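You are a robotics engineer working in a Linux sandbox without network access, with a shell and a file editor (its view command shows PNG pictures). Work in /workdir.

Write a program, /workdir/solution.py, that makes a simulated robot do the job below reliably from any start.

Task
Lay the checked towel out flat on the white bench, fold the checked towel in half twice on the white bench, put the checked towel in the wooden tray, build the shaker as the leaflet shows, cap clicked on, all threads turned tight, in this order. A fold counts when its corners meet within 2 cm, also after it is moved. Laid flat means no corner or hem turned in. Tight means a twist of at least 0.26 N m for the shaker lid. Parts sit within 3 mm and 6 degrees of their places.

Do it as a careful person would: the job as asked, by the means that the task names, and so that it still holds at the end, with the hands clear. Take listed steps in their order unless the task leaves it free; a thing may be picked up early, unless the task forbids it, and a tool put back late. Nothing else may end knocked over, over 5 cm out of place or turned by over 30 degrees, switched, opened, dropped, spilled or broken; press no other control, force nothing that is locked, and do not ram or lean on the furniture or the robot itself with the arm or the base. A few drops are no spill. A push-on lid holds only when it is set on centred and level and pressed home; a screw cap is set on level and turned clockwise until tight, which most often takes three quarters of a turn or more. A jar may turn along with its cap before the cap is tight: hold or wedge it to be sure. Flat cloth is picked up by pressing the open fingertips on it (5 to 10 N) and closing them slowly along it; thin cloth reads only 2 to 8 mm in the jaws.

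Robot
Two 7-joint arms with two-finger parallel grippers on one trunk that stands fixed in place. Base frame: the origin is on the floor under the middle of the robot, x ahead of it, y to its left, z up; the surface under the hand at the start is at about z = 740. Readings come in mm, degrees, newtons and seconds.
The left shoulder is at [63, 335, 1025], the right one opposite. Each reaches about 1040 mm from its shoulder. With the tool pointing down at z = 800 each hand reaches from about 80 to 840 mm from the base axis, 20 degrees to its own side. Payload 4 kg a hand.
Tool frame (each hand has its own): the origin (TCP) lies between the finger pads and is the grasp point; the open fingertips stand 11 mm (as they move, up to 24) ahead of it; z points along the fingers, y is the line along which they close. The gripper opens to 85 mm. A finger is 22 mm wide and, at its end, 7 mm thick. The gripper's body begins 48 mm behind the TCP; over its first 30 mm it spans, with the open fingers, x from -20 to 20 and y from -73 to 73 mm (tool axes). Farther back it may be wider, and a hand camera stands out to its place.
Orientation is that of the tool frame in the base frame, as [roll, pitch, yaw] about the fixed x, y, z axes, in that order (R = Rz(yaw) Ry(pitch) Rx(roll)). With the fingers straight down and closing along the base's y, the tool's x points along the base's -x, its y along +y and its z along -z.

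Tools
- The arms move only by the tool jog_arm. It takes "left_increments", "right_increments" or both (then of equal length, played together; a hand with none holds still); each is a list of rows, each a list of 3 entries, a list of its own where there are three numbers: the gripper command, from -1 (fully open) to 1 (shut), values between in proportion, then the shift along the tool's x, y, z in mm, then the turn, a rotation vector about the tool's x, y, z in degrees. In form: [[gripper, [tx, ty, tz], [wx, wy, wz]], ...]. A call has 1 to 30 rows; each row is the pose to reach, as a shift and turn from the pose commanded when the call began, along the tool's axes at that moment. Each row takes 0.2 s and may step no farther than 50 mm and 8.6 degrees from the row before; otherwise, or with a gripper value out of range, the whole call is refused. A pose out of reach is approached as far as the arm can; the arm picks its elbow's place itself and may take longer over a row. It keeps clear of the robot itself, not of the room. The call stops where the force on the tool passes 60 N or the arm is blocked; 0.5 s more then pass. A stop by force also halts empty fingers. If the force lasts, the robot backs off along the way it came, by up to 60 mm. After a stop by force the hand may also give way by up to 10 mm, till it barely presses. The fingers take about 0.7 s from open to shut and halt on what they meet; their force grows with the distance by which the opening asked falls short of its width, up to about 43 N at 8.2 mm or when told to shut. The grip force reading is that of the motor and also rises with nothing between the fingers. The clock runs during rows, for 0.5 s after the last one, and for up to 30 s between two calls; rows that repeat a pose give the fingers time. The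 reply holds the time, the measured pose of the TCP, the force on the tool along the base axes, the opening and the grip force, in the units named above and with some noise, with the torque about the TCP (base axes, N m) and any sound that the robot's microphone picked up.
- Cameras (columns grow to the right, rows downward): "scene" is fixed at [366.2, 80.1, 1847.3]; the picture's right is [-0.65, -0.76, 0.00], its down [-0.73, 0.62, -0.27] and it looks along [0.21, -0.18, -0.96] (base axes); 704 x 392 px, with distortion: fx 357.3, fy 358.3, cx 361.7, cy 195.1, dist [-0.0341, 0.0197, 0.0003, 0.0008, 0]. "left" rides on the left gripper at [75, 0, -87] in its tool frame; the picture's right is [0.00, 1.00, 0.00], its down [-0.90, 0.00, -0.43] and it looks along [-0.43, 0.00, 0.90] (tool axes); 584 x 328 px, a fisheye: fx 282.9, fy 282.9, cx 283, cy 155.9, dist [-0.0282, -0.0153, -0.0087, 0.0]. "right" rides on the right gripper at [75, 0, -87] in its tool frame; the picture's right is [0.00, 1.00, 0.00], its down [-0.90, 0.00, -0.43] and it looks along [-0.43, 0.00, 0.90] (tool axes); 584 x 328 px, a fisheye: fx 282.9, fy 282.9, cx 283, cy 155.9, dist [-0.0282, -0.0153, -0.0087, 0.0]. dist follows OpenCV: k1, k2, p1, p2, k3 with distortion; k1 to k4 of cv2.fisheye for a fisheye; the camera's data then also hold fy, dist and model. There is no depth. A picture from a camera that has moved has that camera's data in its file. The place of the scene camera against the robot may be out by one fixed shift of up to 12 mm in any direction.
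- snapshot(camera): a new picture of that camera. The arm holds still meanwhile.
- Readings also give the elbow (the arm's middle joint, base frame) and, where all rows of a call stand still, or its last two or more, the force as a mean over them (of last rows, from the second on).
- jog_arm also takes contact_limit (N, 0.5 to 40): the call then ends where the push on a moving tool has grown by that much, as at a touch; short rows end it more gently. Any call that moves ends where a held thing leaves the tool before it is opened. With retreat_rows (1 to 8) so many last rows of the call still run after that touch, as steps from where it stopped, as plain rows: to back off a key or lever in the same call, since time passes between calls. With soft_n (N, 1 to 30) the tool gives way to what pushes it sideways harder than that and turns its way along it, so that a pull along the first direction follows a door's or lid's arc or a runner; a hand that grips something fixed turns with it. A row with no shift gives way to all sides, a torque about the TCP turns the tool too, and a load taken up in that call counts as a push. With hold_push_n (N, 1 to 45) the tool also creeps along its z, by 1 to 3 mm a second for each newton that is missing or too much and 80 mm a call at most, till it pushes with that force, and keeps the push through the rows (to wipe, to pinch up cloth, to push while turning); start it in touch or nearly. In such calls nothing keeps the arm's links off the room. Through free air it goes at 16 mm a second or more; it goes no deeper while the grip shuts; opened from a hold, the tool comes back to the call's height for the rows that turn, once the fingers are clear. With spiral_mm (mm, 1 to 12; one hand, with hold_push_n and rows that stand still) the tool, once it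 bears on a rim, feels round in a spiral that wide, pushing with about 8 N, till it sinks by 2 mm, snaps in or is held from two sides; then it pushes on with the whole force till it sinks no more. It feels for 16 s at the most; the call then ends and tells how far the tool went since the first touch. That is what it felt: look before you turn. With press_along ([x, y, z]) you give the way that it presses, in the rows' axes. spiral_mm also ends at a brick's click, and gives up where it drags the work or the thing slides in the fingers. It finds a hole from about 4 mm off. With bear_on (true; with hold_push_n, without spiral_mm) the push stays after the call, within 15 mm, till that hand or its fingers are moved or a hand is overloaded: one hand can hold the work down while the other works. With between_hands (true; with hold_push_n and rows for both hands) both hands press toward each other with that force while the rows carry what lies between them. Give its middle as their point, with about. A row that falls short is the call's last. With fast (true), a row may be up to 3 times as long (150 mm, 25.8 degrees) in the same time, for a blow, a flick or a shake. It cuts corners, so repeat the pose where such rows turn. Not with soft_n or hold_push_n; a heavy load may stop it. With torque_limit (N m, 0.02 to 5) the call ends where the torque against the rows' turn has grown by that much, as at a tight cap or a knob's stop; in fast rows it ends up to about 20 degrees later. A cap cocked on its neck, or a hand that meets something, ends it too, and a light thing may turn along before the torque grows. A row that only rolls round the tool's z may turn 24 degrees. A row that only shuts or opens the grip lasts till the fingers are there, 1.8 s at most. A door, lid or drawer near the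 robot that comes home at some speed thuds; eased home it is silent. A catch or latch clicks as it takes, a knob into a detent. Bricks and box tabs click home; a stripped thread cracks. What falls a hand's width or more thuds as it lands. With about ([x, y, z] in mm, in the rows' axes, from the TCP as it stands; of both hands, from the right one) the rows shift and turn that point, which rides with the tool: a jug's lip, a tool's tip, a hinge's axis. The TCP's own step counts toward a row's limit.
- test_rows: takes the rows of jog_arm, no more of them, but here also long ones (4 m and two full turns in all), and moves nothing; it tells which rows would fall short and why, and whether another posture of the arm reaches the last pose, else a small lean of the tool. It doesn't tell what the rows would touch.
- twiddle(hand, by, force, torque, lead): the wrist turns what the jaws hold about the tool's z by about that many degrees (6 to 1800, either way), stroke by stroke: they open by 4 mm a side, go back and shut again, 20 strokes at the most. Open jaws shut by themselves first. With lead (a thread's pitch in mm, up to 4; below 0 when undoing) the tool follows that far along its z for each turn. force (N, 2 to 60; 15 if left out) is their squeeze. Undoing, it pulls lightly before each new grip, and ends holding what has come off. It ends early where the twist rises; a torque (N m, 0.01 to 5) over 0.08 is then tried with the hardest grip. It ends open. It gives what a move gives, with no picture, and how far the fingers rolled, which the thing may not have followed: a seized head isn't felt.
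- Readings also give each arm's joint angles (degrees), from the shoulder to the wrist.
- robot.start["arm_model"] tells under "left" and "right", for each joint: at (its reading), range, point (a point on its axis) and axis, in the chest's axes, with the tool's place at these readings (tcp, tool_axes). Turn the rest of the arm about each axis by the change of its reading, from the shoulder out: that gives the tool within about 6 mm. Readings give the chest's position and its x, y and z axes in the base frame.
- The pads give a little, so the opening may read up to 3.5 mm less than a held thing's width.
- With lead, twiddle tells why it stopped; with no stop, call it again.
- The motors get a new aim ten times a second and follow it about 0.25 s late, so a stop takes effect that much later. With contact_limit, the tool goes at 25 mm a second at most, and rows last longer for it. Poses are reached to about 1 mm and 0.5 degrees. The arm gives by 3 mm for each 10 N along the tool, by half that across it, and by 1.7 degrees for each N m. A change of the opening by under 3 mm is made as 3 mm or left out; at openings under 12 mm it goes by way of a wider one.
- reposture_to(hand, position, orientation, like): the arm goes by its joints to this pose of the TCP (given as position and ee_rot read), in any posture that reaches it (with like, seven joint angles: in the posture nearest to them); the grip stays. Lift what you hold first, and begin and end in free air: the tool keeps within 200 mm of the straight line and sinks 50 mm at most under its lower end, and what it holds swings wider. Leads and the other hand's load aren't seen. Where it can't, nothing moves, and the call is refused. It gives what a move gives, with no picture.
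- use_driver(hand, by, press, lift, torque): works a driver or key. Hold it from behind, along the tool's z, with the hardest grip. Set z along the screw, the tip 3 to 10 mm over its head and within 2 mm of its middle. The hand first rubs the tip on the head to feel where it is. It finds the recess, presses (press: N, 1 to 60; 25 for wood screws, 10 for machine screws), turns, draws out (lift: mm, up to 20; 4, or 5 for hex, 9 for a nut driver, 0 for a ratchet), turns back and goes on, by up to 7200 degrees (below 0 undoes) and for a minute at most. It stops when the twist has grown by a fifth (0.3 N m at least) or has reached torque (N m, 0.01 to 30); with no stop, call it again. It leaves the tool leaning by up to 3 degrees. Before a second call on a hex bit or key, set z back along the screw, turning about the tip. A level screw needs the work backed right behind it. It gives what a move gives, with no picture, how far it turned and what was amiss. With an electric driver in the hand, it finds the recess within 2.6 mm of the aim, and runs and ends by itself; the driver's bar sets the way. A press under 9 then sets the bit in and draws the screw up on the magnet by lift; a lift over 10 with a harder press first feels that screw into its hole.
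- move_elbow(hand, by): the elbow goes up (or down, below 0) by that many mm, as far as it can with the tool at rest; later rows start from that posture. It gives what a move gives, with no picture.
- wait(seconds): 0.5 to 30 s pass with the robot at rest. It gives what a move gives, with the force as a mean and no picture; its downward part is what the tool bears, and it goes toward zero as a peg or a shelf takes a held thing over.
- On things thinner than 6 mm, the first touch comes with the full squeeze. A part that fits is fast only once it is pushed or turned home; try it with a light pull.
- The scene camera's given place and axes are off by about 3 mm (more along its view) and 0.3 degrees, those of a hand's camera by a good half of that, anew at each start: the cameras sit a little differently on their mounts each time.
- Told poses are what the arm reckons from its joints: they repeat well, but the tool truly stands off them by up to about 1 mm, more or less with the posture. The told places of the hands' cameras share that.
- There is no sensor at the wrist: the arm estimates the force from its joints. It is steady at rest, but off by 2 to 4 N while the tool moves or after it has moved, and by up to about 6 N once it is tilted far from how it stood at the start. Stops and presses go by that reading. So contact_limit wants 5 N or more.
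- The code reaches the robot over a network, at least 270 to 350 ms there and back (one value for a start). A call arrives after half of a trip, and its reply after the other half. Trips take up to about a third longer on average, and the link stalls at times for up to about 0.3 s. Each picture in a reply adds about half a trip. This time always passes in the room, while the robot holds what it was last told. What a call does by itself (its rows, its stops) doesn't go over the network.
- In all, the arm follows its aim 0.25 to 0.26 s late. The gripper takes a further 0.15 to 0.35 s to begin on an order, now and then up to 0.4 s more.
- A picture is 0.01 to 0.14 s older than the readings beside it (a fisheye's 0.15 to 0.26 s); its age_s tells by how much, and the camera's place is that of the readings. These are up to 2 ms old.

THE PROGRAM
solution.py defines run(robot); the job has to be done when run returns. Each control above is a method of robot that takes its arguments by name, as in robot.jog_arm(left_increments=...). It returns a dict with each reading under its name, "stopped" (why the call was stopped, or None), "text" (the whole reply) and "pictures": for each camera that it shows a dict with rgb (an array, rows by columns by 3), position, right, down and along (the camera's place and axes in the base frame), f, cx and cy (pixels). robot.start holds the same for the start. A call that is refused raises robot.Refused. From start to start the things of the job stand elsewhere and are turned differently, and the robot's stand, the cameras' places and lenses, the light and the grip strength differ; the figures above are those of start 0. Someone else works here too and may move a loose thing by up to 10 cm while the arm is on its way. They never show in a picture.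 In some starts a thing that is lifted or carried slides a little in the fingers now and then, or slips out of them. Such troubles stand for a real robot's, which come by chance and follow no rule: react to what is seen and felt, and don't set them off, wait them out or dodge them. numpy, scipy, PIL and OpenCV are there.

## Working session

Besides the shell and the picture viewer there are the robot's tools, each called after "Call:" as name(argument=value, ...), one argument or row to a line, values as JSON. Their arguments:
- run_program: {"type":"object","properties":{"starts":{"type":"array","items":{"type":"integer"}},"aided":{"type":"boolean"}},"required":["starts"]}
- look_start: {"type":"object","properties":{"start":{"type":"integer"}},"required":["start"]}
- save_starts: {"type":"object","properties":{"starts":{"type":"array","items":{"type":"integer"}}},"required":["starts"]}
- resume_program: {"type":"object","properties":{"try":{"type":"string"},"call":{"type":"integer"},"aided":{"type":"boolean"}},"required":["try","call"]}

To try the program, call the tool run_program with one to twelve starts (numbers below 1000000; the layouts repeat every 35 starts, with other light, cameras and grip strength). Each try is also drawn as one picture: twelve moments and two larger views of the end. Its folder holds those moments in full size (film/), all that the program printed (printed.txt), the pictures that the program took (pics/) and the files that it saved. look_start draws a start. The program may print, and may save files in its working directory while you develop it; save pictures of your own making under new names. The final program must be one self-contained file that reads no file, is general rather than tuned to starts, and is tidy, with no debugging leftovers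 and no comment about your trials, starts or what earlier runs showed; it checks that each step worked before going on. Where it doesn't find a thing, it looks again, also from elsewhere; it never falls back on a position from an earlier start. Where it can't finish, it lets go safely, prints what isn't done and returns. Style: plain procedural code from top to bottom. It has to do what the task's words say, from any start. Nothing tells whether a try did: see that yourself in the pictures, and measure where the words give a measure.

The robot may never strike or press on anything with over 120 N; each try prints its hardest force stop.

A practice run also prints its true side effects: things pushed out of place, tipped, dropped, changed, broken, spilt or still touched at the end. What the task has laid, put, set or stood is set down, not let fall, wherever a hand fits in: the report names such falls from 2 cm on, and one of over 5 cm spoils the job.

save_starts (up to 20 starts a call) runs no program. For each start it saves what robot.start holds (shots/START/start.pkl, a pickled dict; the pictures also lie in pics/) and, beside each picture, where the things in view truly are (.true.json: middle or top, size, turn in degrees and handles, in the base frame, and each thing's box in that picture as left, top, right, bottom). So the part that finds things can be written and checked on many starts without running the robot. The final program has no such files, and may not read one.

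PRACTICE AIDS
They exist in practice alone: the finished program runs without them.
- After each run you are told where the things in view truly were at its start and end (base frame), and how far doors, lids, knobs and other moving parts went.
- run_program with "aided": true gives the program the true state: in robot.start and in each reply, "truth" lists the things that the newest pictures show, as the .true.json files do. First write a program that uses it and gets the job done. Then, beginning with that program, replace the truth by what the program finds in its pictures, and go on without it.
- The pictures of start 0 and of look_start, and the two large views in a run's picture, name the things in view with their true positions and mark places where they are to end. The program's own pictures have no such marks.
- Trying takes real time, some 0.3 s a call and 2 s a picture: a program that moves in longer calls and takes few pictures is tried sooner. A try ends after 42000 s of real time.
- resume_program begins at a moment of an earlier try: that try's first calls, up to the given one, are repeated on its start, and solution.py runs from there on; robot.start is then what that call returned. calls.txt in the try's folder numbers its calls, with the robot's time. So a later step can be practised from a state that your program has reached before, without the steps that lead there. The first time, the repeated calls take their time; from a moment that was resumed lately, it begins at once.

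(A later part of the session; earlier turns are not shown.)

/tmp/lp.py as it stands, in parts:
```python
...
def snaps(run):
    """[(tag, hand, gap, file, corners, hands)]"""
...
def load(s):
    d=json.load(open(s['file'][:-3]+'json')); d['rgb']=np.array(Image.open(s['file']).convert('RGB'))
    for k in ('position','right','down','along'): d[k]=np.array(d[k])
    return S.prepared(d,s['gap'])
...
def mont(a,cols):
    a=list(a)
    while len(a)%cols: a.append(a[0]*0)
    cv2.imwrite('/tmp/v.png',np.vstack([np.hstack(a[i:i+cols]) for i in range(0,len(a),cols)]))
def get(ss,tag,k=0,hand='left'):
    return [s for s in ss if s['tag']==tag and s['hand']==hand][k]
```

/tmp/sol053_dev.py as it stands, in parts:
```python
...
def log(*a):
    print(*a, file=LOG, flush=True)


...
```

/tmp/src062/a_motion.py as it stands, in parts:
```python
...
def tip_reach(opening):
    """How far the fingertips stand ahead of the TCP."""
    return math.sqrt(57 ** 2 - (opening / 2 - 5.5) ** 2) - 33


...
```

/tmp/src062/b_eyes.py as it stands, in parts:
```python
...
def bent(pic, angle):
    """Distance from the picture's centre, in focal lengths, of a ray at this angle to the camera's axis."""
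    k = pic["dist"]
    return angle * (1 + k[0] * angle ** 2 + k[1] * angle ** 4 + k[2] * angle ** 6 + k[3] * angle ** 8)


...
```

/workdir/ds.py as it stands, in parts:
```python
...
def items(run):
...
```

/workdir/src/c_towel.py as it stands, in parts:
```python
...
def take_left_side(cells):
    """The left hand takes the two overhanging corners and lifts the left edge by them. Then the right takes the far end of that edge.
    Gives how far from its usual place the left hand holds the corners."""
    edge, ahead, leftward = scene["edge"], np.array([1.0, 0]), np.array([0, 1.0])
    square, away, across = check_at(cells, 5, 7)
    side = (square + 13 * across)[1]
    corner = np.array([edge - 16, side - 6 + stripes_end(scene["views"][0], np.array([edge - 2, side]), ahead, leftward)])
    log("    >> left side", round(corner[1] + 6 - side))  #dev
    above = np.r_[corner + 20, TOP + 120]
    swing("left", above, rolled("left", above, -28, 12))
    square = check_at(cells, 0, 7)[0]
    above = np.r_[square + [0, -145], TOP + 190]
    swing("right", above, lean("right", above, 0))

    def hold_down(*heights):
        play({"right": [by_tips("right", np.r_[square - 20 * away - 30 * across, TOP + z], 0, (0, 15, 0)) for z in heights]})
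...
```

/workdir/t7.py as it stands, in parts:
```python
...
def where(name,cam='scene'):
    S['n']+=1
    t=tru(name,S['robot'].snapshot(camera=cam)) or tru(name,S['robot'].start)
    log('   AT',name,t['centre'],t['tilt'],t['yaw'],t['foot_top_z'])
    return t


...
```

View /tmp/v.png

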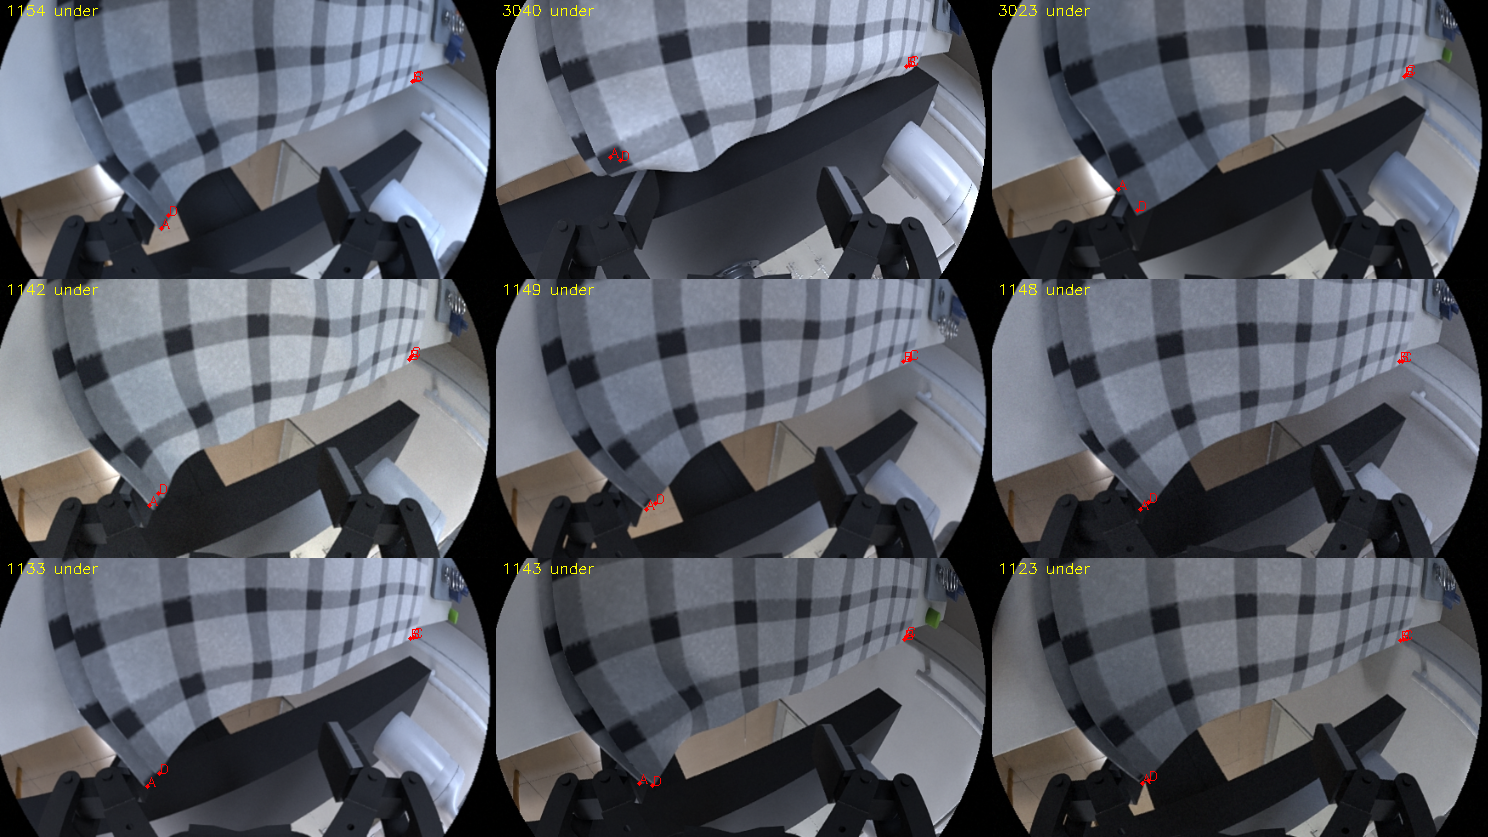

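```bash
cd /workdir; cat > /tmp/u1.py <<'E'
import sys,pickle; sys.path.insert(0,'/tmp')
from lp import *
from scipy.spatial.transform import Rotation
import os
def tool(s,q,h='l'):
    p,e=s['hands'][h][:2]; R=Rotation.from_euler('xyz',e,degrees=True).as_matrix(); return (q-p)@R
rows=[]
for f in sorted(glob.glob('/workdir/runs/0[456]*/log.txt')):
    r=f.split('/')[-2]
    if int(r[:3])<46 or not os.path.isdir(f[:-7]+'pics'): continue
    try:
        ss=snaps(r); k=[i for i,s in enumerate(ss) if s['tag']=='c shut'][-1]
        u=[s for s in ss[:k] if s['tag']=='under'][-1]; c=ss[k]; t=get(ss,'f2 top'); p=get(ss,'packet',0,'right'); la=get(ss,'f2 laid')
    except Exception as e: continue
    if u['file'] is None: continue
    n=sum(s['tag']=='under' for s in ss[:k])
    L=open(f).read()
    seg=L[L.index('>> left side'):L.index('TW c shut')]
    recl='grip_overhang/clamp' in seg
    aim=la['hands']['l'][0]-(la['c'][1]+la['c'][2])/2
    pk=(p['c'][0]+p['c'][3]-p['c'][1]-p['c'][2])/2
    rows.append(dict(r=r,u=u,uA=tool(u,u['c'][0]),uD=tool(u,u['c'][3]),cA=tool(c,c['c'][0]),cD=tool(c,c['c'][3]),tA=tool(t,t['c'][0]),tD=tool(t,t['c'][3]),n=n,recl=recl,aim=aim,pk=pk,gap=c['gap']))
pickle.dump(rows,open('/tmp/u1.pkl','wb'))
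I=lambda v:' '.join(f'{a:4.0f}' for a in v)
for d in sorted(rows,key=lambda d:-(d['tA']+d['tD'])[2]): print(d['r'][:3]+d['r'][9:].rjust(5),d['n'],'RC' if d['recl'] else '  ',d['gap'],'|u',I(d['uA']),I(d['uD']),'|c',I(d['cA']),I(d['cD']),'|t',I(d['tA']),I(d['tD']),'|pk',I(d['pk'][:2]),'aim',I(d['aim'][:2]))
E
python3 /tmp/u1.py
```

```text
046   27 1 RC 2.6 |u    8  -36  -27    9  -36  -21 |c   16   -3  -14   10   -0  -12 |t   18    0  -14  134    1  122 |pk   79   62 aim    4   31
047    5 1 RC 2.4 |u    0  -35  -22   -5  -31   -0 |c   -4    0   -8  -10    1   10 |t   -3   -1   -8   -9    0   11 |pk    8    2 aim   19   12
048    6 1    3.2 |u   -3  -36  -23   -3  -33  -15 |c   -4   -0   -8   -3    1   -2 |t   -3    0   -8   -2    1   -1 |pk   -4    8 aim    6   26
061 3040 2    2.8 |u   13  -42  -15    1  -30  -19 |c   -1   -0   -5   -1    0   -4 |t   -2    1   -6   -2    1   -4 |pk   -6    8 aim    2   25
053 1154 1    3.2 |u   -3  -36  -22   -3  -34  -14 |c   -4   -0   -9   -4    1   -4 |t   -3   -0   -8   -3    1   -3 |pk   -5   10 aim    2   28
061 3023 2 RC 2.4 |u    1  -37  -14   -4  -34  -13 |c   -0   -1   -6   -2   -0   -8 |t    0   -2   -6   -0   -1   -7 |pk   -6   11 aim    2   26
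052 1142 1    3.7 |u   -0  -37  -24   -0  -35  -16 |c    1   -1  -11    1    1   -5 |t    2   -1  -11    2    0   -4 |pk    0    4 aim    3   25
048   34 1 RC 2.8 |u    0  -38  -22   -4  -36  -17 |c   -0   -0  -10   -1   -0   -9 |t    0   -0  -10   -1    1   -8 |pk   -2    6 aim    7   25
047   30 1    4.0 |u    2  -36  -26   -1  -34  -19 |c   -1    1  -12   -4    1   -7 |t   -1   -0  -12   -4    1   -6 |pk    6    2 aim   13   22
052 1138 1 RC 2.8 |u   -2  -36  -24   -4  -32  -17 |c   -1   -0  -10   -2    1   -8 |t   -1   -0  -11   -1    1   -8 |pk   -2    4 aim    2   26
052 1141 1    3.0 |u    0  -37  -23   -4  -33  -18 |c    0    0  -10    0    2  -11 |t    1   -1  -10   -0    0  -10 |pk    2    4 aim    8   24
051 1129 1    3.1 |u    3  -37  -26   -1  -34  -18 |c    5   -1  -13    3    1   -9 |t    5   -1  -13    4    0   -8 |pk    3    4 aim    4   28
061 1168 1    2.8 |u   12  -42  -23   10  -38  -20 |c   16   -6  -14   13    1  -11 |t   19   -6  -12   19    2   -9 |pk    9    3 aim    5   28
046   22 1 RC 2.8 |u    0  -34  -24   -0  -33  -18 |c    2   -1  -11    3    0  -10 |t    2   -0  -11    2    1  -10 |pk    0    4 aim    5   26
048    0 1 RC 2.3 |u    1  -37  -23   -2  -34  -20 |c    0    0  -12    2    1   -9 |t   -0   -0  -12    2    1   -9 |pk    4    2 aim    9   23
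046   20 1    3.6 |u    3  -37  -24   -3  -33  -17 |c    3   -0  -12   -1    1  -11 |t    3   -1  -12   -1    0  -10 |pk    2    4 aim    6   23
046   33 1    3.6 |u    3  -35  -27    1  -33  -20 |c   -1   -1  -12   -2    0  -10 |t   -1   -1  -12   -1    0  -10 |pk   -2    4 aim    5   24
048   20 1    2.4 |u    2  -36  -24   -2  -34  -20 |c    1   -0  -11   -1    1  -12 |t    1   -0  -11    1    1  -11 |pk   -2    5 aim    5   26
061 1169 2    2.3 |u    3  -34  -23    4  -33  -21 |c    3   -1  -10    4   -0  -13 |t    3   -1  -11    4    0  -12 |pk   -4    8 aim    1   28
051 1130 1    2.4 |u    3  -34  -24    3  -32  -20 |c    1    0  -12    1    1  -11 |t    1   -1  -12    1   -0  -10 |pk    1    4 aim    9   23
051 1123 1 RC 2.4 |u    7  -37  -27    7  -34  -25 |c   16  -11  -11    9   -1  -16 |t   17  -12  -11   17   -1  -13 |pk    8  -13 aim    7   13
061 3028 1 RC 2.3 |u   13  -43  -26   11  -40  -21 |c   14   -6  -17   12    1  -16 |t   13  -13  -12   23   -3  -12 |pk   14  -10 aim    7   21
061 3044 2 RC 2.4 |u    0  -36  -17   -2  -32  -18 |c    3   -0   -9    3    0  -15 |t    3   -1  -10    3    0  -15 |pk   -3    4 aim   -1   26
052 1139 1 RC 2.4 |u    0  -34  -23    2  -33  -20 |c   -0   -1  -12    2   -0  -14 |t    1   -0  -12    5   -0  -13 |pk   -6    4 aim   -1   26
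053 1152 1 RC 2.4 |u   -1  -38  -22   -3  -35  -17 |c    3   -0  -10    9    0  -13 |t    3   -0  -12    9    1  -14 |pk    8    0 aim   10   25
061 1170 1 RC 2.3 |u   13  -44  -25   12  -42  -22 |c   12   -9  -13   12   -1  -14 |t   12   -9  -11   14   -0  -14 |pk   14  -10 aim    9   23
047    6 1    2.4 |u   -1  -34  -22   -0  -32  -19 |c    1   -1  -12    2    1  -15 |t    1    0  -12    3    1  -14 |pk   -0    2 aim    7   25
052 1129 1 RC 2.4 |u    3  -38  -24   -0  -36  -19 |c   10   -1  -13   13   -0  -16 |t   12   -1  -12   16   -0  -14 |pk    0   10 aim    2   32
052 1140 1 RC 2.9 |u    4  -36  -25    2  -32  -22 |c    3   -0  -14    1    0  -13 |t    3    0  -14    1    0  -13 |pk   -2    4 aim    3   28
053 1146 1    2.4 |u   -3  -35  -24   -1  -35  -17 |c    5   -0  -12    7    0  -15 |t    5   -1  -13   11    0  -14 |pk    1    0 aim    5   25
047   11 1    2.5 |u   -1  -37  -21   -5  -34  -14 |c    3   -1  -14    1   -0  -14 |t    3   -1  -14    1   -0  -13 |pk    1    1 aim    8   25
047   10 1 RC 2.9 |u    4  -37  -27    4  -34  -22 |c    2    0  -15    1    1  -12 |t    3   -0  -15    1    1  -12 |pk   10   -9 aim   15   19
047   13 1    2.4 |u    2  -37  -24   -1  -34  -21 |c    7   -1  -13    1    0  -15 |t    7   -1  -13    2    0  -14 |pk    3  -10 aim   11   32
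048   12 1    2.3 |u    5  -34  -27    5  -32  -24 |c   11   -1  -16    5    0  -16 |t   11   -0  -14    7    1  -13 |pk   -3    2 aim    4   25
048   24 1    3.1 |u    6  -36  -29    4  -33  -24 |c   17   -5  -15   10    1  -17 |t   19   -7  -13   17   -1  -14 |pk    6  -10 aim    9   19
048   18 1 RC 2.5 |u    0  -32  -25   -1  -30  -20 |c    2   -0  -13   -0    1  -15 |t    1   -1  -14    0    0  -14 |pk    2   -1 aim    7   24
051 1122 1 RC 2.4 |u    4  -32  -25    5  -31  -18 |c    4   -1  -14    6    0  -14 |t    5   -1  -14    8    0  -14 |pk    1    2 aim    4   29
051 1125 1    2.3 |u   -0  -36  -26   -3  -34  -23 |c    1   -0  -12   -1    0  -15 |t    0   -0  -13   -1    1  -15 |pk   -4    0 aim    3   24
052 1136 1 RC 2.3 |u    4  -34  -27    2  -31  -21 |c    3   -1  -15    1    1  -15 |t    3   -0  -14    4   -0  -14 |pk   -1    2 aim    4   26
061 2127 1 RC 2.9 |u   15  -47  -25   12  -41  -25 |c   14  -11  -13   10   -1  -15 |t   17  -10  -12   12   -0  -16 |pk    3   -0 aim    7   25
061 2129 2    2.4 |u    4  -35  -25    4  -31  -27 |c    3    0  -12   -0    1  -17 |t    2   -0  -12   -0    1  -16 |pk   -4    3 aim    4   27
046   28 1 RC 2.4 |u    3  -34  -25    3  -32  -21 |c    4   -1  -14    3    0  -16 |t    4   -1  -13    2    0  -15 |pk   -1   -0 aim    6   22
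048    9 1    2.3 |u    4  -36  -26    2  -33  -21 |c    4   -1  -14    2    0  -16 |t    4   -1  -14    3    0  -15 |pk   -0   -2 aim    4   22
053 1147 1 RC 2.4 |u    1  -38  -24   -2  -35  -20 |c    9   -0  -13    9    1  -16 |t    9   -0  -14   10    1  -15 |pk    4    1 aim    7   27
061 1149 2 RC 2.4 |u    8  -37  -25    6  -33  -25 |c   10   -1  -13    7    0  -17 |t   10   -1  -13    7    0  -15 |pk    2   -2 aim    2   25
048   13 1    2.4 |u    2  -34  -27    4  -33  -22 |c    1   -1  -15    2   -1  -16 |t    1   -1  -14    3    0  -15 |pk    2   -3 aim   11   20
047   12 1    2.3 |u    4  -35  -27    4  -33  -24 |c    6   -1  -14   -1    1  -15 |t    6   -0  -15    0    1  -15 |pk    0   -2 aim    9   23
046   14 1 RC 2.4 |u    1  -34  -26    0  -31  -22 |c    9   -0  -15    6    0  -16 |t    8   -0  -15    6   -0  -14 |pk    7   -6 aim   11   19
061 2220 1    2.3 |u   12  -42  -26    9  -38  -24 |c   16   -3  -16    7   -1  -15 |t   17   -3  -15   12    0  -15 |pk   -3    4 aim    1   25
047    7 1 RC 2.9 |u    3  -34  -27    3  -32  -21 |c    5    0  -16   -0    0  -15 |t    4   -1  -16    0    0  -14 |pk    2   -6 aim   11   20
048    8 1    2.5 |u    7  -36  -27    5  -34  -24 |c    9   -0  -14    6    1  -16 |t    9   -1  -14    6    0  -16 |pk    2    0 aim    6   24
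051 1128 1 RC 2.4 |u   -0  -35  -27    0  -34  -19 |c    4   -0  -15    3    1  -14 |t    4   -0  -16    4    1  -14 |pk    2   -2 aim    5   23
053 1145 1 RC 2.8 |u    7  -36  -28    3  -32  -20 |c    8   -1  -17    5   -0  -16 |t    9   -1  -16    6   -0  -14 |pk    2   -5 aim    4   24
046    0 1    2.3 |u    3  -35  -28    1  -32  -23 |c    5   -0  -15    1    0  -15 |t    5    0  -16    4    0  -15 |pk   -2    2 aim    9   27
051 1131 1 RC 2.4 |u    4  -36  -27    1  -32  -23 |c    7   -1  -15    2    1  -16 |t    7   -1  -15    3    0  -15 |pk    2   -4 aim    5   25
046    3 1 RC 2.4 |u    5  -36  -27    3  -34  -23 |c    5   -0  -15    3    0  -16 |t    5   -1  -16    2    0  -15 |pk    0   -3 aim    4   22
051 1121 1 RC 2.4 |u    7  -36  -27    6  -34  -20 |c    7   -1  -15    5   -0  -15 |t    7   -0  -15    6    1  -15 |pk    2   -1 aim    4   24
051 1124 1 RC 2.6 |u    5  -35  -29    5  -32  -23 |c    5   -0  -18    3    0  -14 |t    6   -1  -17    5    0  -13 |pk    4   -4 aim    7   23
052 1135 1 RC 2.4 |u    3  -35  -27    2  -34  -24 |c    6   -1  -15    4    0  -16 |t    6   -0  -15    4    1  -16 |pk   -3    4 aim    2   26
053 1149 1    2.4 |u    4  -34  -27    3  -32  -22 |c    5   -1  -15    3    1  -16 |t    6   -1  -15    4    0  -15 |pk    2   -2 aim    5   24
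046    9 1    2.7 |u    3  -36  -29    2  -34  -24 |c    3   -1  -16    1    0  -16 |t    3   -1  -16    1   -0  -15 |pk    1   -6 aim    5   23
051 1120 1 RC 2.4 |u    2  -35  -27    2  -33  -22 |c   10   -0  -14   10    1  -16 |t   10   -0  -15   12    1  -15 |pk    8   -5 aim    8   21
053 1148 1 RC 2.4 |u    6  -35  -29    6  -33  -25 |c    9   -1  -16    5    0  -16 |t   10    0  -16    7    1  -15 |pk    4   -2 aim    4   24
053 1144 1 RC 2.3 |u    6  -36  -26    4  -33  -23 |c    8   -0  -14    4    1  -16 |t    8    0  -15    5    1  -16 |pk   -2    1 aim    3   26
053 1153 1    2.3 |u    5  -34  -28    6  -32  -23 |c    5   -1  -14    4    1  -15 |t    5   -0  -16    5    1  -15 |pk    0    0 aim    3   29
046    2 1 RC 2.5 |u    5  -34  -28    2  -31  -20 |c    4   -1  -15    1    0  -15 |t    3    0  -17    2    0  -15 |pk   -2    2 aim    7   28
047    4 1    2.4 |u    5  -35  -29    4  -33  -24 |c    5   -0  -16    0    1  -16 |t    6   -1  -16    2   -0  -15 |pk    4   -6 aim    9   23
051 1127 1 RC 3.2 |u    5  -37  -27    1  -33  -25 |c    3    1  -17   -0    1  -15 |t    3    0  -17    1    1  -14 |pk    1   -4 aim    5   23
052 1133 1 RC 2.4 |u    6  -38  -31    5  -35  -23 |c   10   -1  -18   10    1  -16 |t   12   -1  -17   12    0  -15 |pk    8   -7 aim    7   24
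046   23 1 RC 2.9 |u    4  -36  -29    2  -33  -23 |c    6   -1  -15    3    1  -16 |t    5   -0  -16    3    1  -16 |pk    2   -3 aim    6   25
047    8 1 RC 2.8 |u    5  -36  -27    2  -33  -25 |c    5   -1  -15   -1    1  -17 |t    4   -1  -16   -0    0  -16 |pk    4   -2 aim   10   23
047    1 1 RC 2.8 |u    6  -35  -28    4  -31  -24 |c    5    1  -17   -2    2  -16 |t    6   -0  -17   -2    1  -15 |pk    2    2 aim   10   29
052 1137 1 RC 2.4 |u    6  -36  -30    2  -31  -24 |c    9   -0  -15    4    1  -16 |t    9   -1  -17    5    0  -16 |pk    1   -0 aim    3   26
053 1150 1    4.1 |u    6  -36  -28    2  -33  -25 |c    7   -1  -16    6    1  -15 |t    8   -1  -18    6   -0  -15 |pk    2   -2 aim    6   24
053 1151 1 RC 2.4 |u    5  -33  -28    4  -31  -24 |c    5   -1  -15    2    0  -16 |t    4    0  -16    2    1  -16 |pk   -2    4 aim    4   28
052 1134 1 RC 2.9 |u    4  -36  -27    0  -33  -23 |c    5   -0  -16    2    1  -16 |t    5   -0  -17    3    1  -15 |pk    2   -2 aim    7   24
046   17 1    2.4 |u    5  -35  -30    4  -33  -25 |c    5   -1  -16    3    1  -16 |t    5    1  -16    3    2  -16 |pk    0   -3 aim    5   24
052 1132 1    2.6 |u    5  -36  -31    4  -34  -21 |c    9    0  -16    8    0  -16 |t    9   -0  -17    9    1  -16 |pk    8   -8 aim    8   23
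051 1126 1 RC 2.9 |u    5  -37  -28    1  -33  -26 |c    7   -0  -18    1    0  -17 |t    7   -0  -18    2    1  -16 |pk    5  -10 aim    8   19
048    1 1 RC 2.4 |u    5  -34  -29    2  -30  -23 |c    8    0  -18    7    2  -16 |t    8   -0  -19    7    1  -16 |pk    1   -4 aim    7   23
053 1143 1    2.3 |u    7  -36  -29    3  -33  -26 |c    7   -0  -18    2    0  -16 |t    7   -0  -19    4    1  -16 |pk   -4   -5 aim    2   26
047   27 1 RC 2.6 |u    7  -37  -29    5  -35  -22 |c   12   -0  -20    9    0  -20 |t   11   -0  -21    9    1  -20 |pk    6   -4 aim   12   28
061 3025 2    2.4 |u    9  -36  -31    9  -33  -31 |c   22  -10  -22   17    0  -27 |t   20   -9  -23   19    3  -27 |pk    0   -8 aim    9   24
```

```bash
cd /workdir; cat > /tmp/u2.py <<'E'
import sys,pickle; sys.path.insert(0,'/tmp')
from lp import *
from scipy.spatial.transform import Rotation
rows=pickle.load(open('/tmp/u1.pkl','rb'))
a=[]
for d in sorted(rows,key=lambda d:-(d['tA']+d['tD'])[2]):
    s=d['u']; pic=load(s)
    im=cv2.imread(s['file'])[40:290,40:290].copy()
    cv2.putText(im,d['r'][:3]+'_'+d['r'][9:]+' %d,%d'%tuple(((d['tA']+d['tD'])/2)[[0,2]].round()),(2,12),0,0.45,(0,255,255),1)
    a.append(cv2.resize(im,None,fx=0.75,fy=0.75,interpolation=cv2.INTER_AREA))
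mont(a[:16]+a[36:44]+a[-16:],8)
E
python3 /tmp/u2.py
```

```text
(no output)
```

View /tmp/v.png

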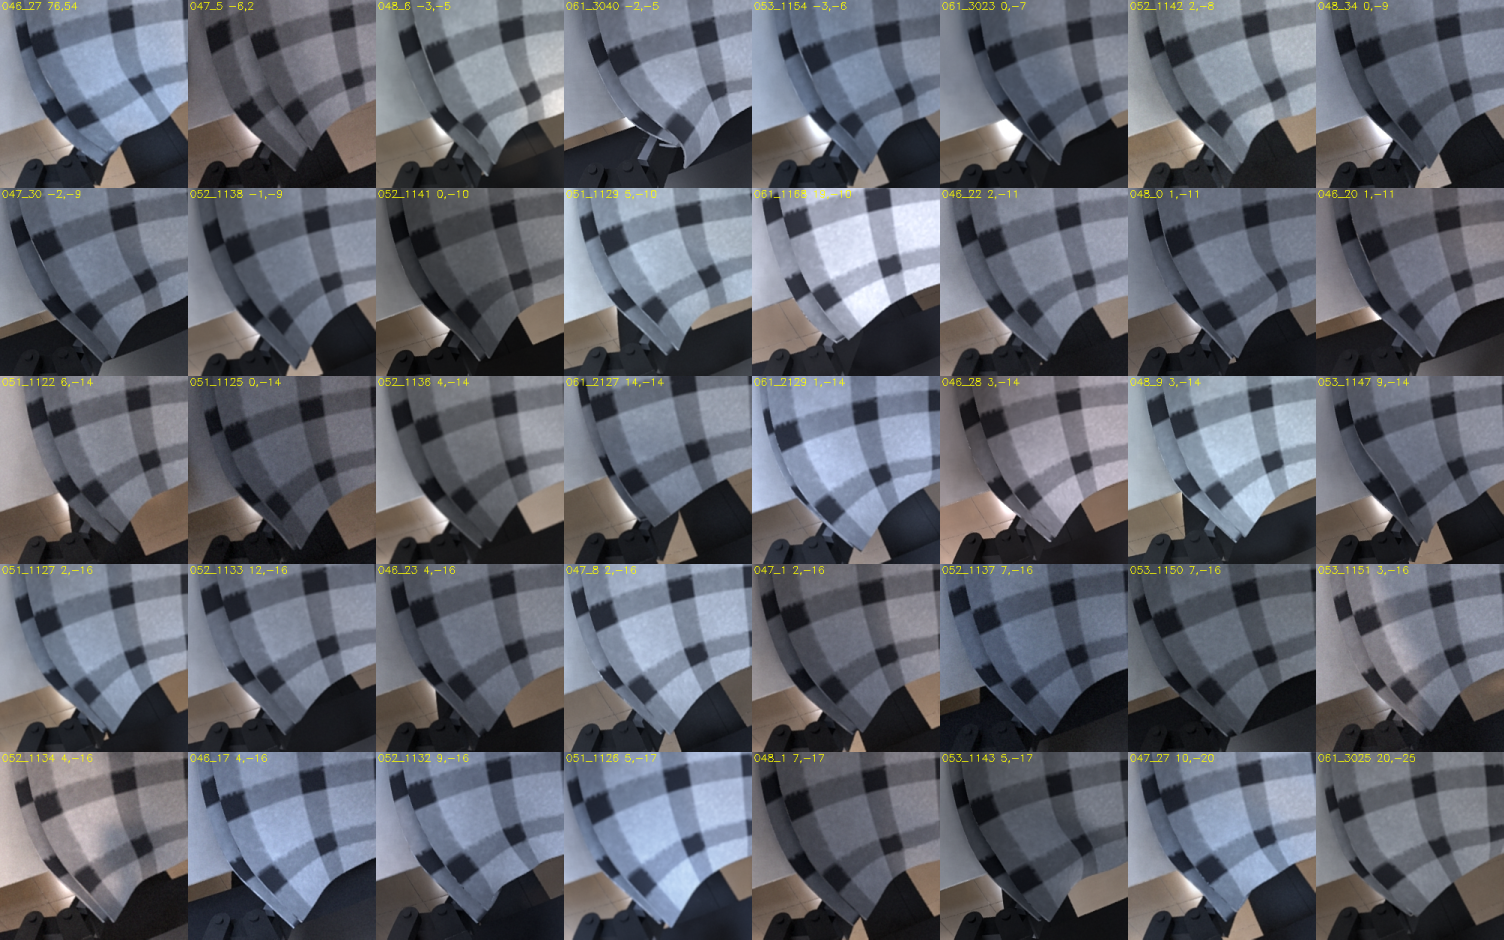

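```bash
cd /workdir; cat > /tmp/u3.py <<'E'
import sys,pickle; sys.path.insert(0,'/tmp')
from lp import *
from scipy.spatial.transform import Rotation
rows=[d for d in pickle.load(open('/tmp/u1.pkl','rb')) if d['r'] not in('046_start27',)]
def blob(pic,c,rad=30):
    g=np.log(pic['rgb'].mean(-1)+0.03)
    like=cv2.GaussianBlur(cv2.morphologyEx(g,cv2.MORPH_CLOSE,np.ones((35,35)))-g,(0,0),5)
    y,x=np.indices(g.shape); m=np.hypot(x-c[0],y-c[1])<rad
    j=np.where(m,like,-9).argmax(); return np.array([x.flat[j],y.flat[j]],float)
G=[(225,155),(205,90),(148,205),(115,110)]
a=[]
for d in rows:
    s=d['u']; pic=load(s); d['uv']=np.array([blob(pic,c) for c in G])
    im=cv2.imread(s['file'])
    for p in d['uv']: cv2.circle(im,(int(p[0]),int(p[1])),3,(0,0,255),-1)
    a.append(cv2.resize(im[40:290,40:290],None,fx=0.5,fy=0.5,interpolation=cv2.INTER_AREA))
    d['xy']=(d['uv']-[pic['cx'],pic['cy']])/pic['f']
    d['cam']=pic['position'],pic['right'],pic['down'],pic['along']
mont(a,12)
pickle.dump(rows,open('/tmp/u3.pkl','wb'))
print(np.median([d['uv'] for d in rows],0),np.std([d['uv'] for d in rows],0))
E
python3 /tmp/u3.py
```

```text
[[225.  161. ]
 [207.   76.5]
 [125.  196. ]
 [103.  109. ]] [[ 8.24206214  5.73151271]
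 [ 8.82961359  6.04795677]
 [11.0641147  10.11745419]
 [ 9.24114284  7.97437896]]
```

View /tmp/v.png

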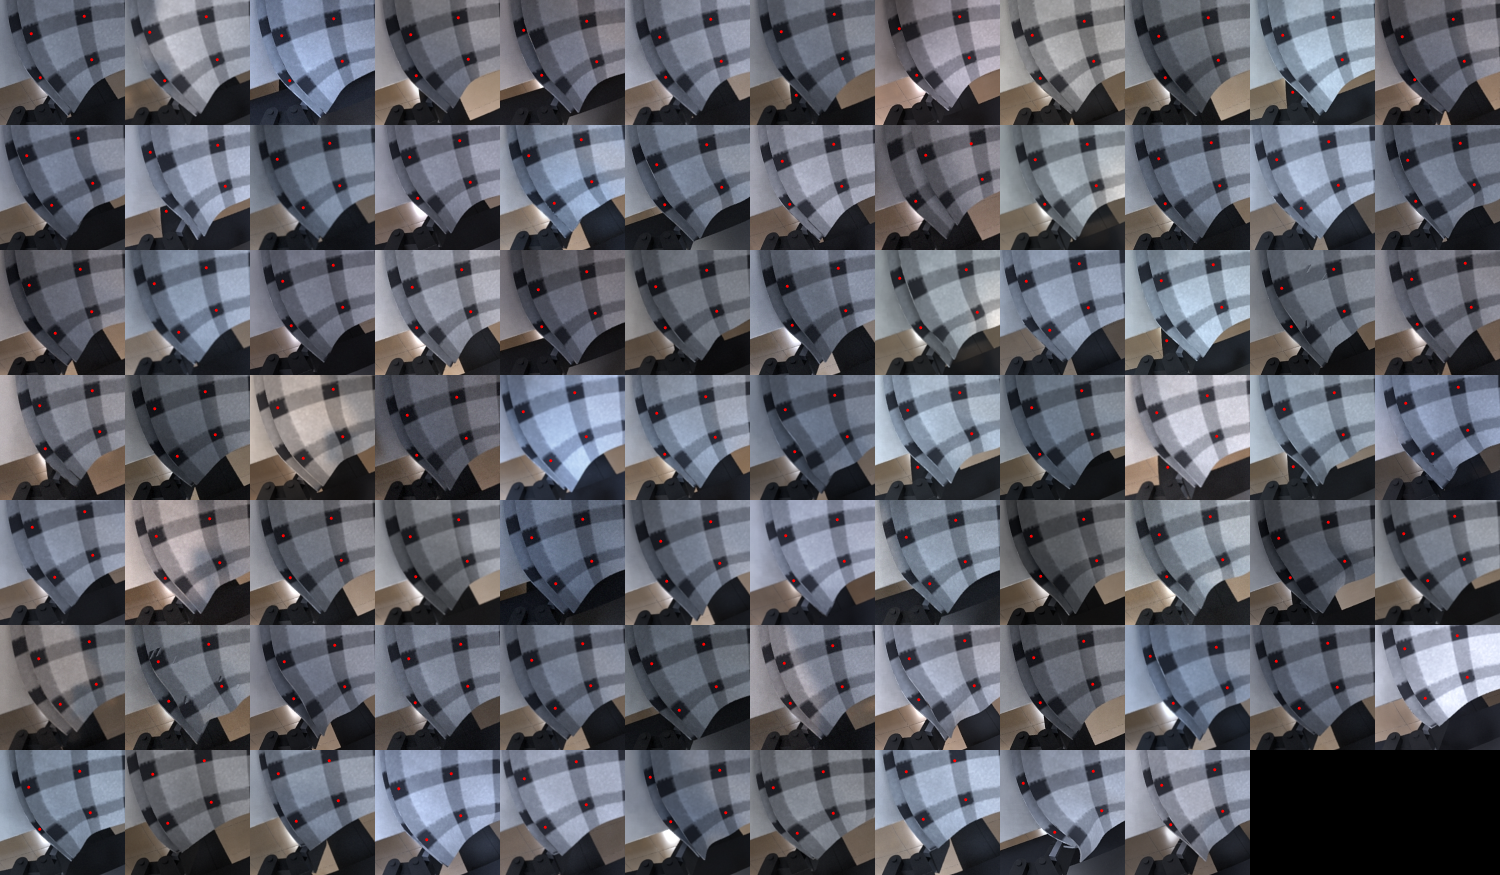

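```bash
cd /workdir; cat > /tmp/u4.py <<'E'
import sys,pickle; sys.path.insert(0,'/tmp')
from lp import *
from scipy.spatial.transform import Rotation
rows=[d for d in pickle.load(open('/tmp/u3.pkl','rb')) if d['r'] not in('047_start5',)]
def hit(d,k,z):
    p,r,dn,al=d['cam']; x,y=d['xy'][k]; rr=np.hypot(x,y); an=np.linspace(0,1.3,100)
    th=np.interp(rr,S.bent({'dist':[-0.0282,-0.0153,-0.0087,0]},an),an)
    v=al*np.cos(th)+(r*x+dn*y)/rr*np.sin(th)
    return p+v*(z-p[2])/v[2]
X={}
def add(k,v): X.setdefault(k,[]).append(v)
for d in rows:
    p,e=d['u']['hands']['l'][:2]; R=Rotation.from_euler('xyz',e,degrees=True).as_matrix()
    f=p+R[:,2]*S.tip_reach(85)+R[:,1]*42.5
    a,b=hit(d,0,750)-f,hit(d,1,750)-f
    for k,v in (('ax',a[0]),('ay',a[1]),('bx',b[0]),('by',b[1])): add(k,v)
    t=(d['tA']+d['tD'])/2
    add('tx',t[0]); add('tz',t[2]); add('rx',d['pk'][0]-d['aim'][0]); add('ry',d['pk'][1]-d['aim'][1]); add('px',d['pk'][0]); add('py',d['pk'][1]); add('pitch',R[0,2]); add('rc',d['recl']); add('gap',d['gap'])
X={k:np.array(v,float) for k,v in X.items()}
for k in X: print(k,X[k].mean().round(1),X[k].std().round(1))
def reg(y,xs):
    A=np.c_[[X[k]-X[k].mean() for k in xs]].T; A=np.c_[A,np.ones(len(A))]; w=np.linalg.lstsq(A,X[y],rcond=None)[0]
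    print(y,'~',dict(zip(xs+['1'],w.round(2).tolist())),'res',(X[y]-A@w).std().round(2),'of',X[y].std().round(2))
for y in ('tx','tz','rx','ry','px','py'):
    for xs in (['ax','ay'],['bx','by'],['ax','ay','bx','by'],['ax','ay','bx','by','gap','rc']): reg(y,xs)
o=np.argsort(X['ay']+X['by'])
for i in list(o[:12])+list(o[-14:]): print(rows[i]['r'],*[f"{k} {X[k][i]:5.1f}" for k in ('ax','ay','bx','by','tx','tz','px','py')])
E
python3 /tmp/u4.py
```

```text
ax 24.8 3.2
ay 54.2 2.9
bx 61.2 2.6
by 57.0 2.6
tx 5.2 5.1
tz -13.7 3.1
rx -4.4 3.2
ry -25.0 4.0
px 1.5 4.1
py -0.5 5.1
pitch -0.2 0.0
rc 0.6 0.5
gap 2.6 0.4
tx ~ {'ax': 0.86, 'ay': 0.41, '1': 5.17} res 3.73 of 5.07
tx ~ {'bx': 0.92, 'by': 0.56, '1': 5.17} res 4.01 of 5.07
tx ~ {'ax': 1.16, 'ay': 0.23, 'bx': -0.4, 'by': 0.2, '1': 5.17} res 3.7 of 5.07
tx ~ {'ax': 1.06, 'ay': 0.07, 'bx': -0.3, 'by': 0.35, 'gap': -1.62, 'rc': 0.38, '1': 5.17} res 3.64 of 5.07
tz ~ {'ax': -0.09, 'ay': -0.51, '1': -13.71} res 2.59 of 3.07
tz ~ {'bx': -0.19, 'by': -0.46, '1': -13.71} res 2.72 of 3.07
tz ~ {'ax': 0.08, 'ay': -0.67, 'bx': -0.23, 'by': 0.17, '1': -13.71} res 2.57 of 3.07
tz ~ {'ax': 0.18, 'ay': -0.47, 'bx': -0.31, 'by': -0.02, 'gap': 1.67, 'rc': -0.71, '1': -13.71} res 2.46 of 3.07
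rx ~ {'ax': 0.62, 'ay': -0.18, '1': -4.45} res 2.68 of 3.24
rx ~ {'bx': 0.67, 'by': -0.11, '1': -4.45} res 2.78 of 3.24
rx ~ {'ax': 0.64, 'ay': -0.15, 'bx': -0.03, 'by': -0.04, '1': -4.45} res 2.68 of 3.24
rx ~ {'ax': 0.67, 'ay': -0.25, 'bx': -0.12, 'by': 0.1, 'gap': 0.07, 'rc': 1.6, '1': -4.45} res 2.57 of 3.24
ry ~ {'ax': -0.48, 'ay': -0.26, '1': -25.01} res 3.53 of 4.05
ry ~ {'bx': -0.54, 'by': -0.38, '1': -25.01} res 3.57 of 4.05
ry ~ {'ax': -0.52, 'ay': -0.04, 'bx': 0.04, 'by': -0.28, '1': -25.01} res 3.51 of 4.05
ry ~ {'ax': -0.44, 'ay': 0.12, 'bx': -0.02, 'by': -0.43, 'gap': 1.33, 'rc': -0.57, '1': -25.01} res 3.46 of 4.05
px ~ {'ax': 0.94, 'ay': -0.25, '1': 1.46} res 3.02 of 4.11
px ~ {'bx': 1.21, 'by': -0.05, '1': 1.46} res 2.77 of 4.11
px ~ {'ax': 0.0, 'ay': -0.54, 'bx': 1.24, 'by': 0.47, '1': 1.46} res 2.67 of 4.11
px ~ {'ax': 0.05, 'ay': -0.59, 'bx': 1.13, 'by': 0.57, 'gap': 0.51, 'rc': 1.44, '1': 1.46} res 2.58 of 4.11
py ~ {'ax': -0.66, 'ay': -0.22, '1': -0.48} res 4.49 of 5.12
py ~ {'bx': -0.88, 'by': -0.36, '1': -0.48} res 4.38 of 5.12
py ~ {'ax': -0.02, 'ay': 0.01, 'bx': -0.85, 'by': -0.36, '1': -0.48} res 4.38 of 5.12
py ~ {'ax': 0.02, 'ay': 0.15, 'bx': -0.87, 'by': -0.51, 'gap': 0.96, 'rc': -0.83, '1': -0.48} res 4.34 of 5.12
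061_start3040 ax  19.6 ay  47.4 bx  55.8 by  50.3 tx  -1.7 tz  -5.3 px  -6.0 py   7.5
061_start3023 ax  20.8 ay  49.1 bx  58.7 by  50.2 tx   0.0 tz  -6.6 px  -5.5 py  11.0
047_start11 ax  22.5 ay  49.4 bx  59.2 by  51.6 tx   1.8 tz -13.5 px   1.0 py   1.0
048_start6 ax  19.1 ay  48.7 bx  57.9 by  53.9 tx  -2.8 tz  -4.6 px  -4.0 py   8.0
051_start1122 ax  27.0 ay  50.2 bx  62.2 by  52.7 tx   6.4 tz -14.0 px   1.0 py   2.5
053_start1154 ax  17.5 ay  49.1 bx  54.9 by  54.4 tx  -2.7 tz  -5.9 px  -5.0 py   9.5
052_start1142 ax  22.1 ay  49.3 bx  60.3 by  54.7 tx   1.5 tz  -7.8 px   0.0 py   3.5
053_start1152 ax  24.7 ay  50.5 bx  63.8 by  53.6 tx   6.2 tz -13.0 px   8.5 py   0.5
061_start3044 ax  21.3 ay  51.2 bx  57.9 by  53.5 tx   3.2 tz -12.2 px  -3.0 py   4.0
051_start1128 ax  23.0 ay  49.9 bx  60.3 by  55.2 tx   4.1 tz -15.0 px   2.5 py  -2.5
046_start20 ax  24.0 ay  50.8 bx  60.2 by  54.4 tx   0.7 tz -11.1 px   2.0 py   3.5
047_start7 ax  24.0 ay  51.7 bx  61.1 by  54.0 tx   2.1 tz -14.9 px   2.0 py  -6.0
047_start12 ax  23.3 ay  56.8 bx  60.0 by  59.2 tx   3.5 tz -14.6 px   0.5 py  -2.5
051_start1130 ax  26.8 ay  56.5 bx  64.0 by  59.6 tx   1.2 tz -11.5 px   1.0 py   4.0
048_start8 ax  27.1 ay  57.3 bx  63.6 by  59.0 tx   7.1 tz -15.0 px   1.5 py   0.5
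051_start1123 ax  28.2 ay  57.1 bx  64.9 by  59.7 tx  17.0 tz -12.0 px   8.0 py -13.0
061_start2127 ax  33.1 ay  57.4 bx  65.4 by  59.6 tx  14.4 tz -14.0 px   3.0 py  -0.5
047_start8 ax  25.1 ay  57.9 bx  61.8 by  59.6 tx   2.0 tz -15.8 px   4.5 py  -2.5
052_start1140 ax  22.5 ay  57.9 bx  58.6 by  60.0 tx   1.8 tz -13.2 px  -2.5 py   4.0
053_start1144 ax  25.6 ay  58.3 bx  61.8 by  60.3 tx   6.1 tz -15.6 px  -2.0 py   1.0
061_start1149 ax  25.3 ay  58.5 bx  62.6 by  60.1 tx   8.5 tz -14.3 px   2.0 py  -2.0
061_start3028 ax  35.4 ay  57.3 bx  67.0 by  61.3 tx  18.2 tz -12.1 px  14.0 py  -9.5
051_start1126 ax  25.1 ay  58.4 bx  62.5 by  61.2 tx   4.9 tz -16.8 px   5.0 py  -9.5
061_start2220 ax  30.3 ay  59.0 bx  65.1 by  61.2 tx  14.7 tz -14.8 px  -3.0 py   4.5
061_start3025 ax  22.9 ay  62.7 bx  58.6 by  64.2 tx  19.7 tz -24.7 px   0.0 py  -8.5
061_start2129 ax  21.9 ay  63.2 bx  58.7 by  64.5 tx   0.9 tz -14.1 px  -4.5 py   3.0
```

```bash
cd /workdir; cat > /tmp/u5.py <<'E'
exec(open('/tmp/u4.py').read().split("X={}")[0])
X={}
def add(k,v): X.setdefault(k,[]).append(v)
keep=[]
for d in rows:
    if int(d['r'][:3])<int(sys.argv[1]): continue
    L=open(f"/workdir/runs/{d['r']}/log.txt").read(); ss=snaps(d['r'])
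    cs=re.findall(r'>> corners \[(.*?)\] \[(.*?)\]',L)
    if not cs or not [s for s in ss if s['tag']=='end']: continue
    keep.append(d)
    near,far=[np.array([float(v) for v in c.split()]) for c in cs[0]]
    nl,fl=[np.array([float(v) for v in c.split()]) for c in cs[-1]]
    t=get(ss,'f2 top'); h=t['hands']['l'][0]; hr=t['hands']['r'][0]
    add('nx',near[0]-h[0]); add('ny',near[1]-h[1]); add('fx',far[0]-hr[0]); add('fy',far[1]-h[1]); add('span',hr[0]-h[0]); add('slid',nl[1]-near[1])
    add('Bx',t['c'][1][0]-h[0]); add('By',t['c'][1][1]-h[1])
    p,e=d['u']['hands']['l'][:2]; R=Rotation.from_euler('xyz',e,degrees=True).as_matrix()
    f=p+R[:,2]*S.tip_reach(85)+R[:,1]*42.5
    a,b=hit(d,0,750)-f,hit(d,1,750)-f
    for k,v in (('ax',a[0]),('ay',a[1]),('bx',b[0]),('by',b[1])): add(k,v)
    tt=(d['tA']+d['tD'])/2
    add('tx',tt[0]); add('tz',tt[2]); add('px',d['pk'][0]); add('py',d['pk'][1]); add('gap',d['gap']); add('run',int(d['r'][:3]))
    add('edge',float(re.search(r'>> scene \[.*?\] (\S+)',L)[1]))
    ang=np.radians(float(re.findall(r'TR \[.*?\] (\S+)',L)[-1])); R=np.array([[np.cos(ang),np.sin(ang)],[-np.sin(ang),np.cos(ang)]])
    e=get(ss,'end')['c']; v=R@((e[0]+e[3]-e[1]-e[2])/2)[:2]; add('ex',v[0]); add('ey',v[1])
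    d['e']=np.c_[(e-e[1])[:,:2]@R.T,e[:,2]]; d['p']=get(ss,'packet',0,'right')['c']
X={k:np.array(v,float) for k,v in X.items()}
print(len(keep),{k:(float(X[k].mean().round(1)),float(X[k].std().round(1))) for k in X})
def reg(y,xs,show=True):
    A=np.c_[[X[k]-X[k].mean() for k in xs]].T; A=np.c_[A,np.ones(len(A))]; w=np.linalg.lstsq(A,X[y],rcond=None)[0]
    H=np.einsum('ij,ji->i',A,np.linalg.pinv(A)); loo=(X[y]-A@w)/(1-H)
    if show: print(y,'~',dict(zip(xs+['1'],w.round(2).tolist())),'res',(X[y]-A@w).std().round(2),'loo',loo.std().round(2),'of',X[y].std().round(2))
    return loo
if __name__=='__main__':
  for y in ('tz','px','py'):
    for xs in (['nx','ny'],['Bx','By'],['nx','ny','fx','fy','span'],['bx','by'],['ax','ay'],['bx','by','nx','ny'],['bx','by','ny'],['bx','by','nx','ny','slid'],['bx','by','nx','ny','fy','span','slid']): reg(y,xs)
  for e in (230,280,330,380): m=abs(X['edge']-e)<20; print(e,m.sum(),(X['ex']-X['px'])[m].mean().round(1),(X['ex']-X['px'])[m].std().round(1),(X['ey']-X['py'])[m].mean().round(1),X['px'][m].mean().round(1),X['py'][m].mean().round(1))
E
python3 /tmp/u5.py 48
```

```text
58 {'nx': (-11.8, 7.6), 'ny': (-164.6, 6.3), 'fx': (0.6, 9.0), 'fy': (-179.3, 6.5), 'span': (215.4, 3.0), 'slid': (4.0, 5.8), 'Bx': (-7.3, 7.6), 'By': (-162.3, 6.9), 'ax': (24.6, 3.4), 'ay': (54.2, 3.2), 'bx': (61.1, 2.6), 'by': (57.1, 2.8), 'tx': (5.9, 5.5), 'tz': (-13.5, 3.3), 'px': (1.1, 4.2), 'py': (0.2, 5.3), 'gap': (2.6, 0.4), 'run': (52.9, 4.2), 'edge': (332.5, 50.1), 'ex': (-1.7, 5.1), 'ey': (0.3, 5.1)}
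tz ~ {'nx': 0.02, 'ny': -0.18, '1': -13.48} res 3.09 loo 3.31 of 3.31
tz ~ {'Bx': 0.04, 'By': -0.13, '1': -13.48} res 3.14 loo 3.32 of 3.31
tz ~ {'nx': -0.04, 'ny': 0.03, 'fx': 0.26, 'fy': -0.32, 'span': -0.19, '1': -13.48} res 2.71 loo 3.1 of 3.31
tz ~ {'bx': -0.24, 'by': -0.5, '1': -13.48} res 2.83 loo 3.08 of 3.31
tz ~ {'ax': -0.12, 'ay': -0.53, '1': -13.48} res 2.73 loo 3.0 of 3.31
tz ~ {'bx': -0.26, 'by': -0.43, 'nx': 0.05, 'ny': -0.11, '1': -13.48} res 2.7 loo 3.08 of 3.31
tz ~ {'bx': -0.24, 'by': -0.42, 'ny': -0.13, '1': -13.48} res 2.72 loo 3.05 of 3.31
tz ~ {'bx': -0.27, 'by': -0.44, 'nx': 0.02, 'ny': -0.11, 'slid': 0.04, '1': -13.48} res 2.69 loo 3.12 of 3.31
tz ~ {'bx': -0.11, 'by': -0.46, 'nx': 0.18, 'ny': 0.08, 'fy': -0.32, 'span': -0.39, 'slid': 0.08, '1': -13.48} res 2.45 loo 2.87 of 3.31
px ~ {'nx': 0.09, 'ny': 0.01, '1': 1.05} res 4.12 loo 4.34 of 4.17
px ~ {'Bx': -0.01, 'By': 0.06, '1': 1.05} res 4.15 loo 4.37 of 4.17
px ~ {'nx': 1.01, 'ny': -0.08, 'fx': -0.98, 'fy': 0.11, 'span': -0.3, '1': 1.05} res 2.63 loo 2.97 of 4.17
px ~ {'bx': 1.24, 'by': -0.1, '1': 1.05} res 2.66 loo 2.83 of 4.17
px ~ {'ax': 0.95, 'ay': -0.28, '1': 1.05} res 2.93 loo 3.11 of 4.17
px ~ {'bx': 1.23, 'by': -0.07, 'nx': 0.02, 'ny': -0.04, '1': 1.05} res 2.64 loo 3.01 of 4.17
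px ~ {'bx': 1.24, 'by': -0.07, 'ny': -0.05, '1': 1.05} res 2.64 loo 2.89 of 4.17
px ~ {'bx': 1.23, 'by': -0.08, 'nx': 0.0, 'ny': -0.05, 'slid': 0.04, '1': 1.05} res 2.64 loo 3.14 of 4.17
px ~ {'bx': 1.17, 'by': -0.07, 'nx': -0.04, 'ny': -0.1, 'fy': 0.09, 'span': 0.12, 'slid': 0.02, '1': 1.05} res 2.61 loo 3.2 of 4.17
py ~ {'nx': -0.1, 'ny': -0.21, '1': 0.17} res 5.07 loo 5.35 of 5.25
py ~ {'Bx': -0.03, 'By': -0.26, '1': 0.17} res 4.96 loo 5.23 of 5.25
py ~ {'nx': -0.89, 'ny': 0.1, 'fx': 1.14, 'fy': -0.48, 'span': 0.63, '1': 0.17} res 3.97 loo 4.52 of 5.25
py ~ {'bx': -0.87, 'by': -0.41, '1': 0.17} res 4.41 loo 4.7 of 5.25
py ~ {'ax': -0.64, 'ay': -0.25, '1': 0.17} res 4.58 loo 4.88 of 5.25
py ~ {'bx': -0.86, 'by': -0.34, 'nx': -0.04, 'ny': -0.13, '1': 0.17} res 4.35 loo 4.86 of 5.25
py ~ {'bx': -0.87, 'by': -0.34, 'ny': -0.11, '1': 0.17} res 4.36 loo 4.71 of 5.25
py ~ {'bx': -0.86, 'by': -0.34, 'nx': -0.06, 'ny': -0.13, 'slid': 0.02, '1': 0.17} res 4.35 loo 4.97 of 5.25
py ~ {'bx': -0.97, 'by': -0.34, 'nx': 0.26, 'ny': 0.15, 'fy': -0.44, 'span': -0.05, 'slid': 0.02, '1': 0.17} res 4.18 loo 5.05 of 5.25
230 5 -6.2 3.3 0.4 -1.3 2.7
280 13 -3.2 0.9 -0.0 1.7 1.1
330 15 -2.2 1.8 0.3 1.1 -0.5
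380 25 -2.2 2.6 -0.0 1.2 -0.4
```

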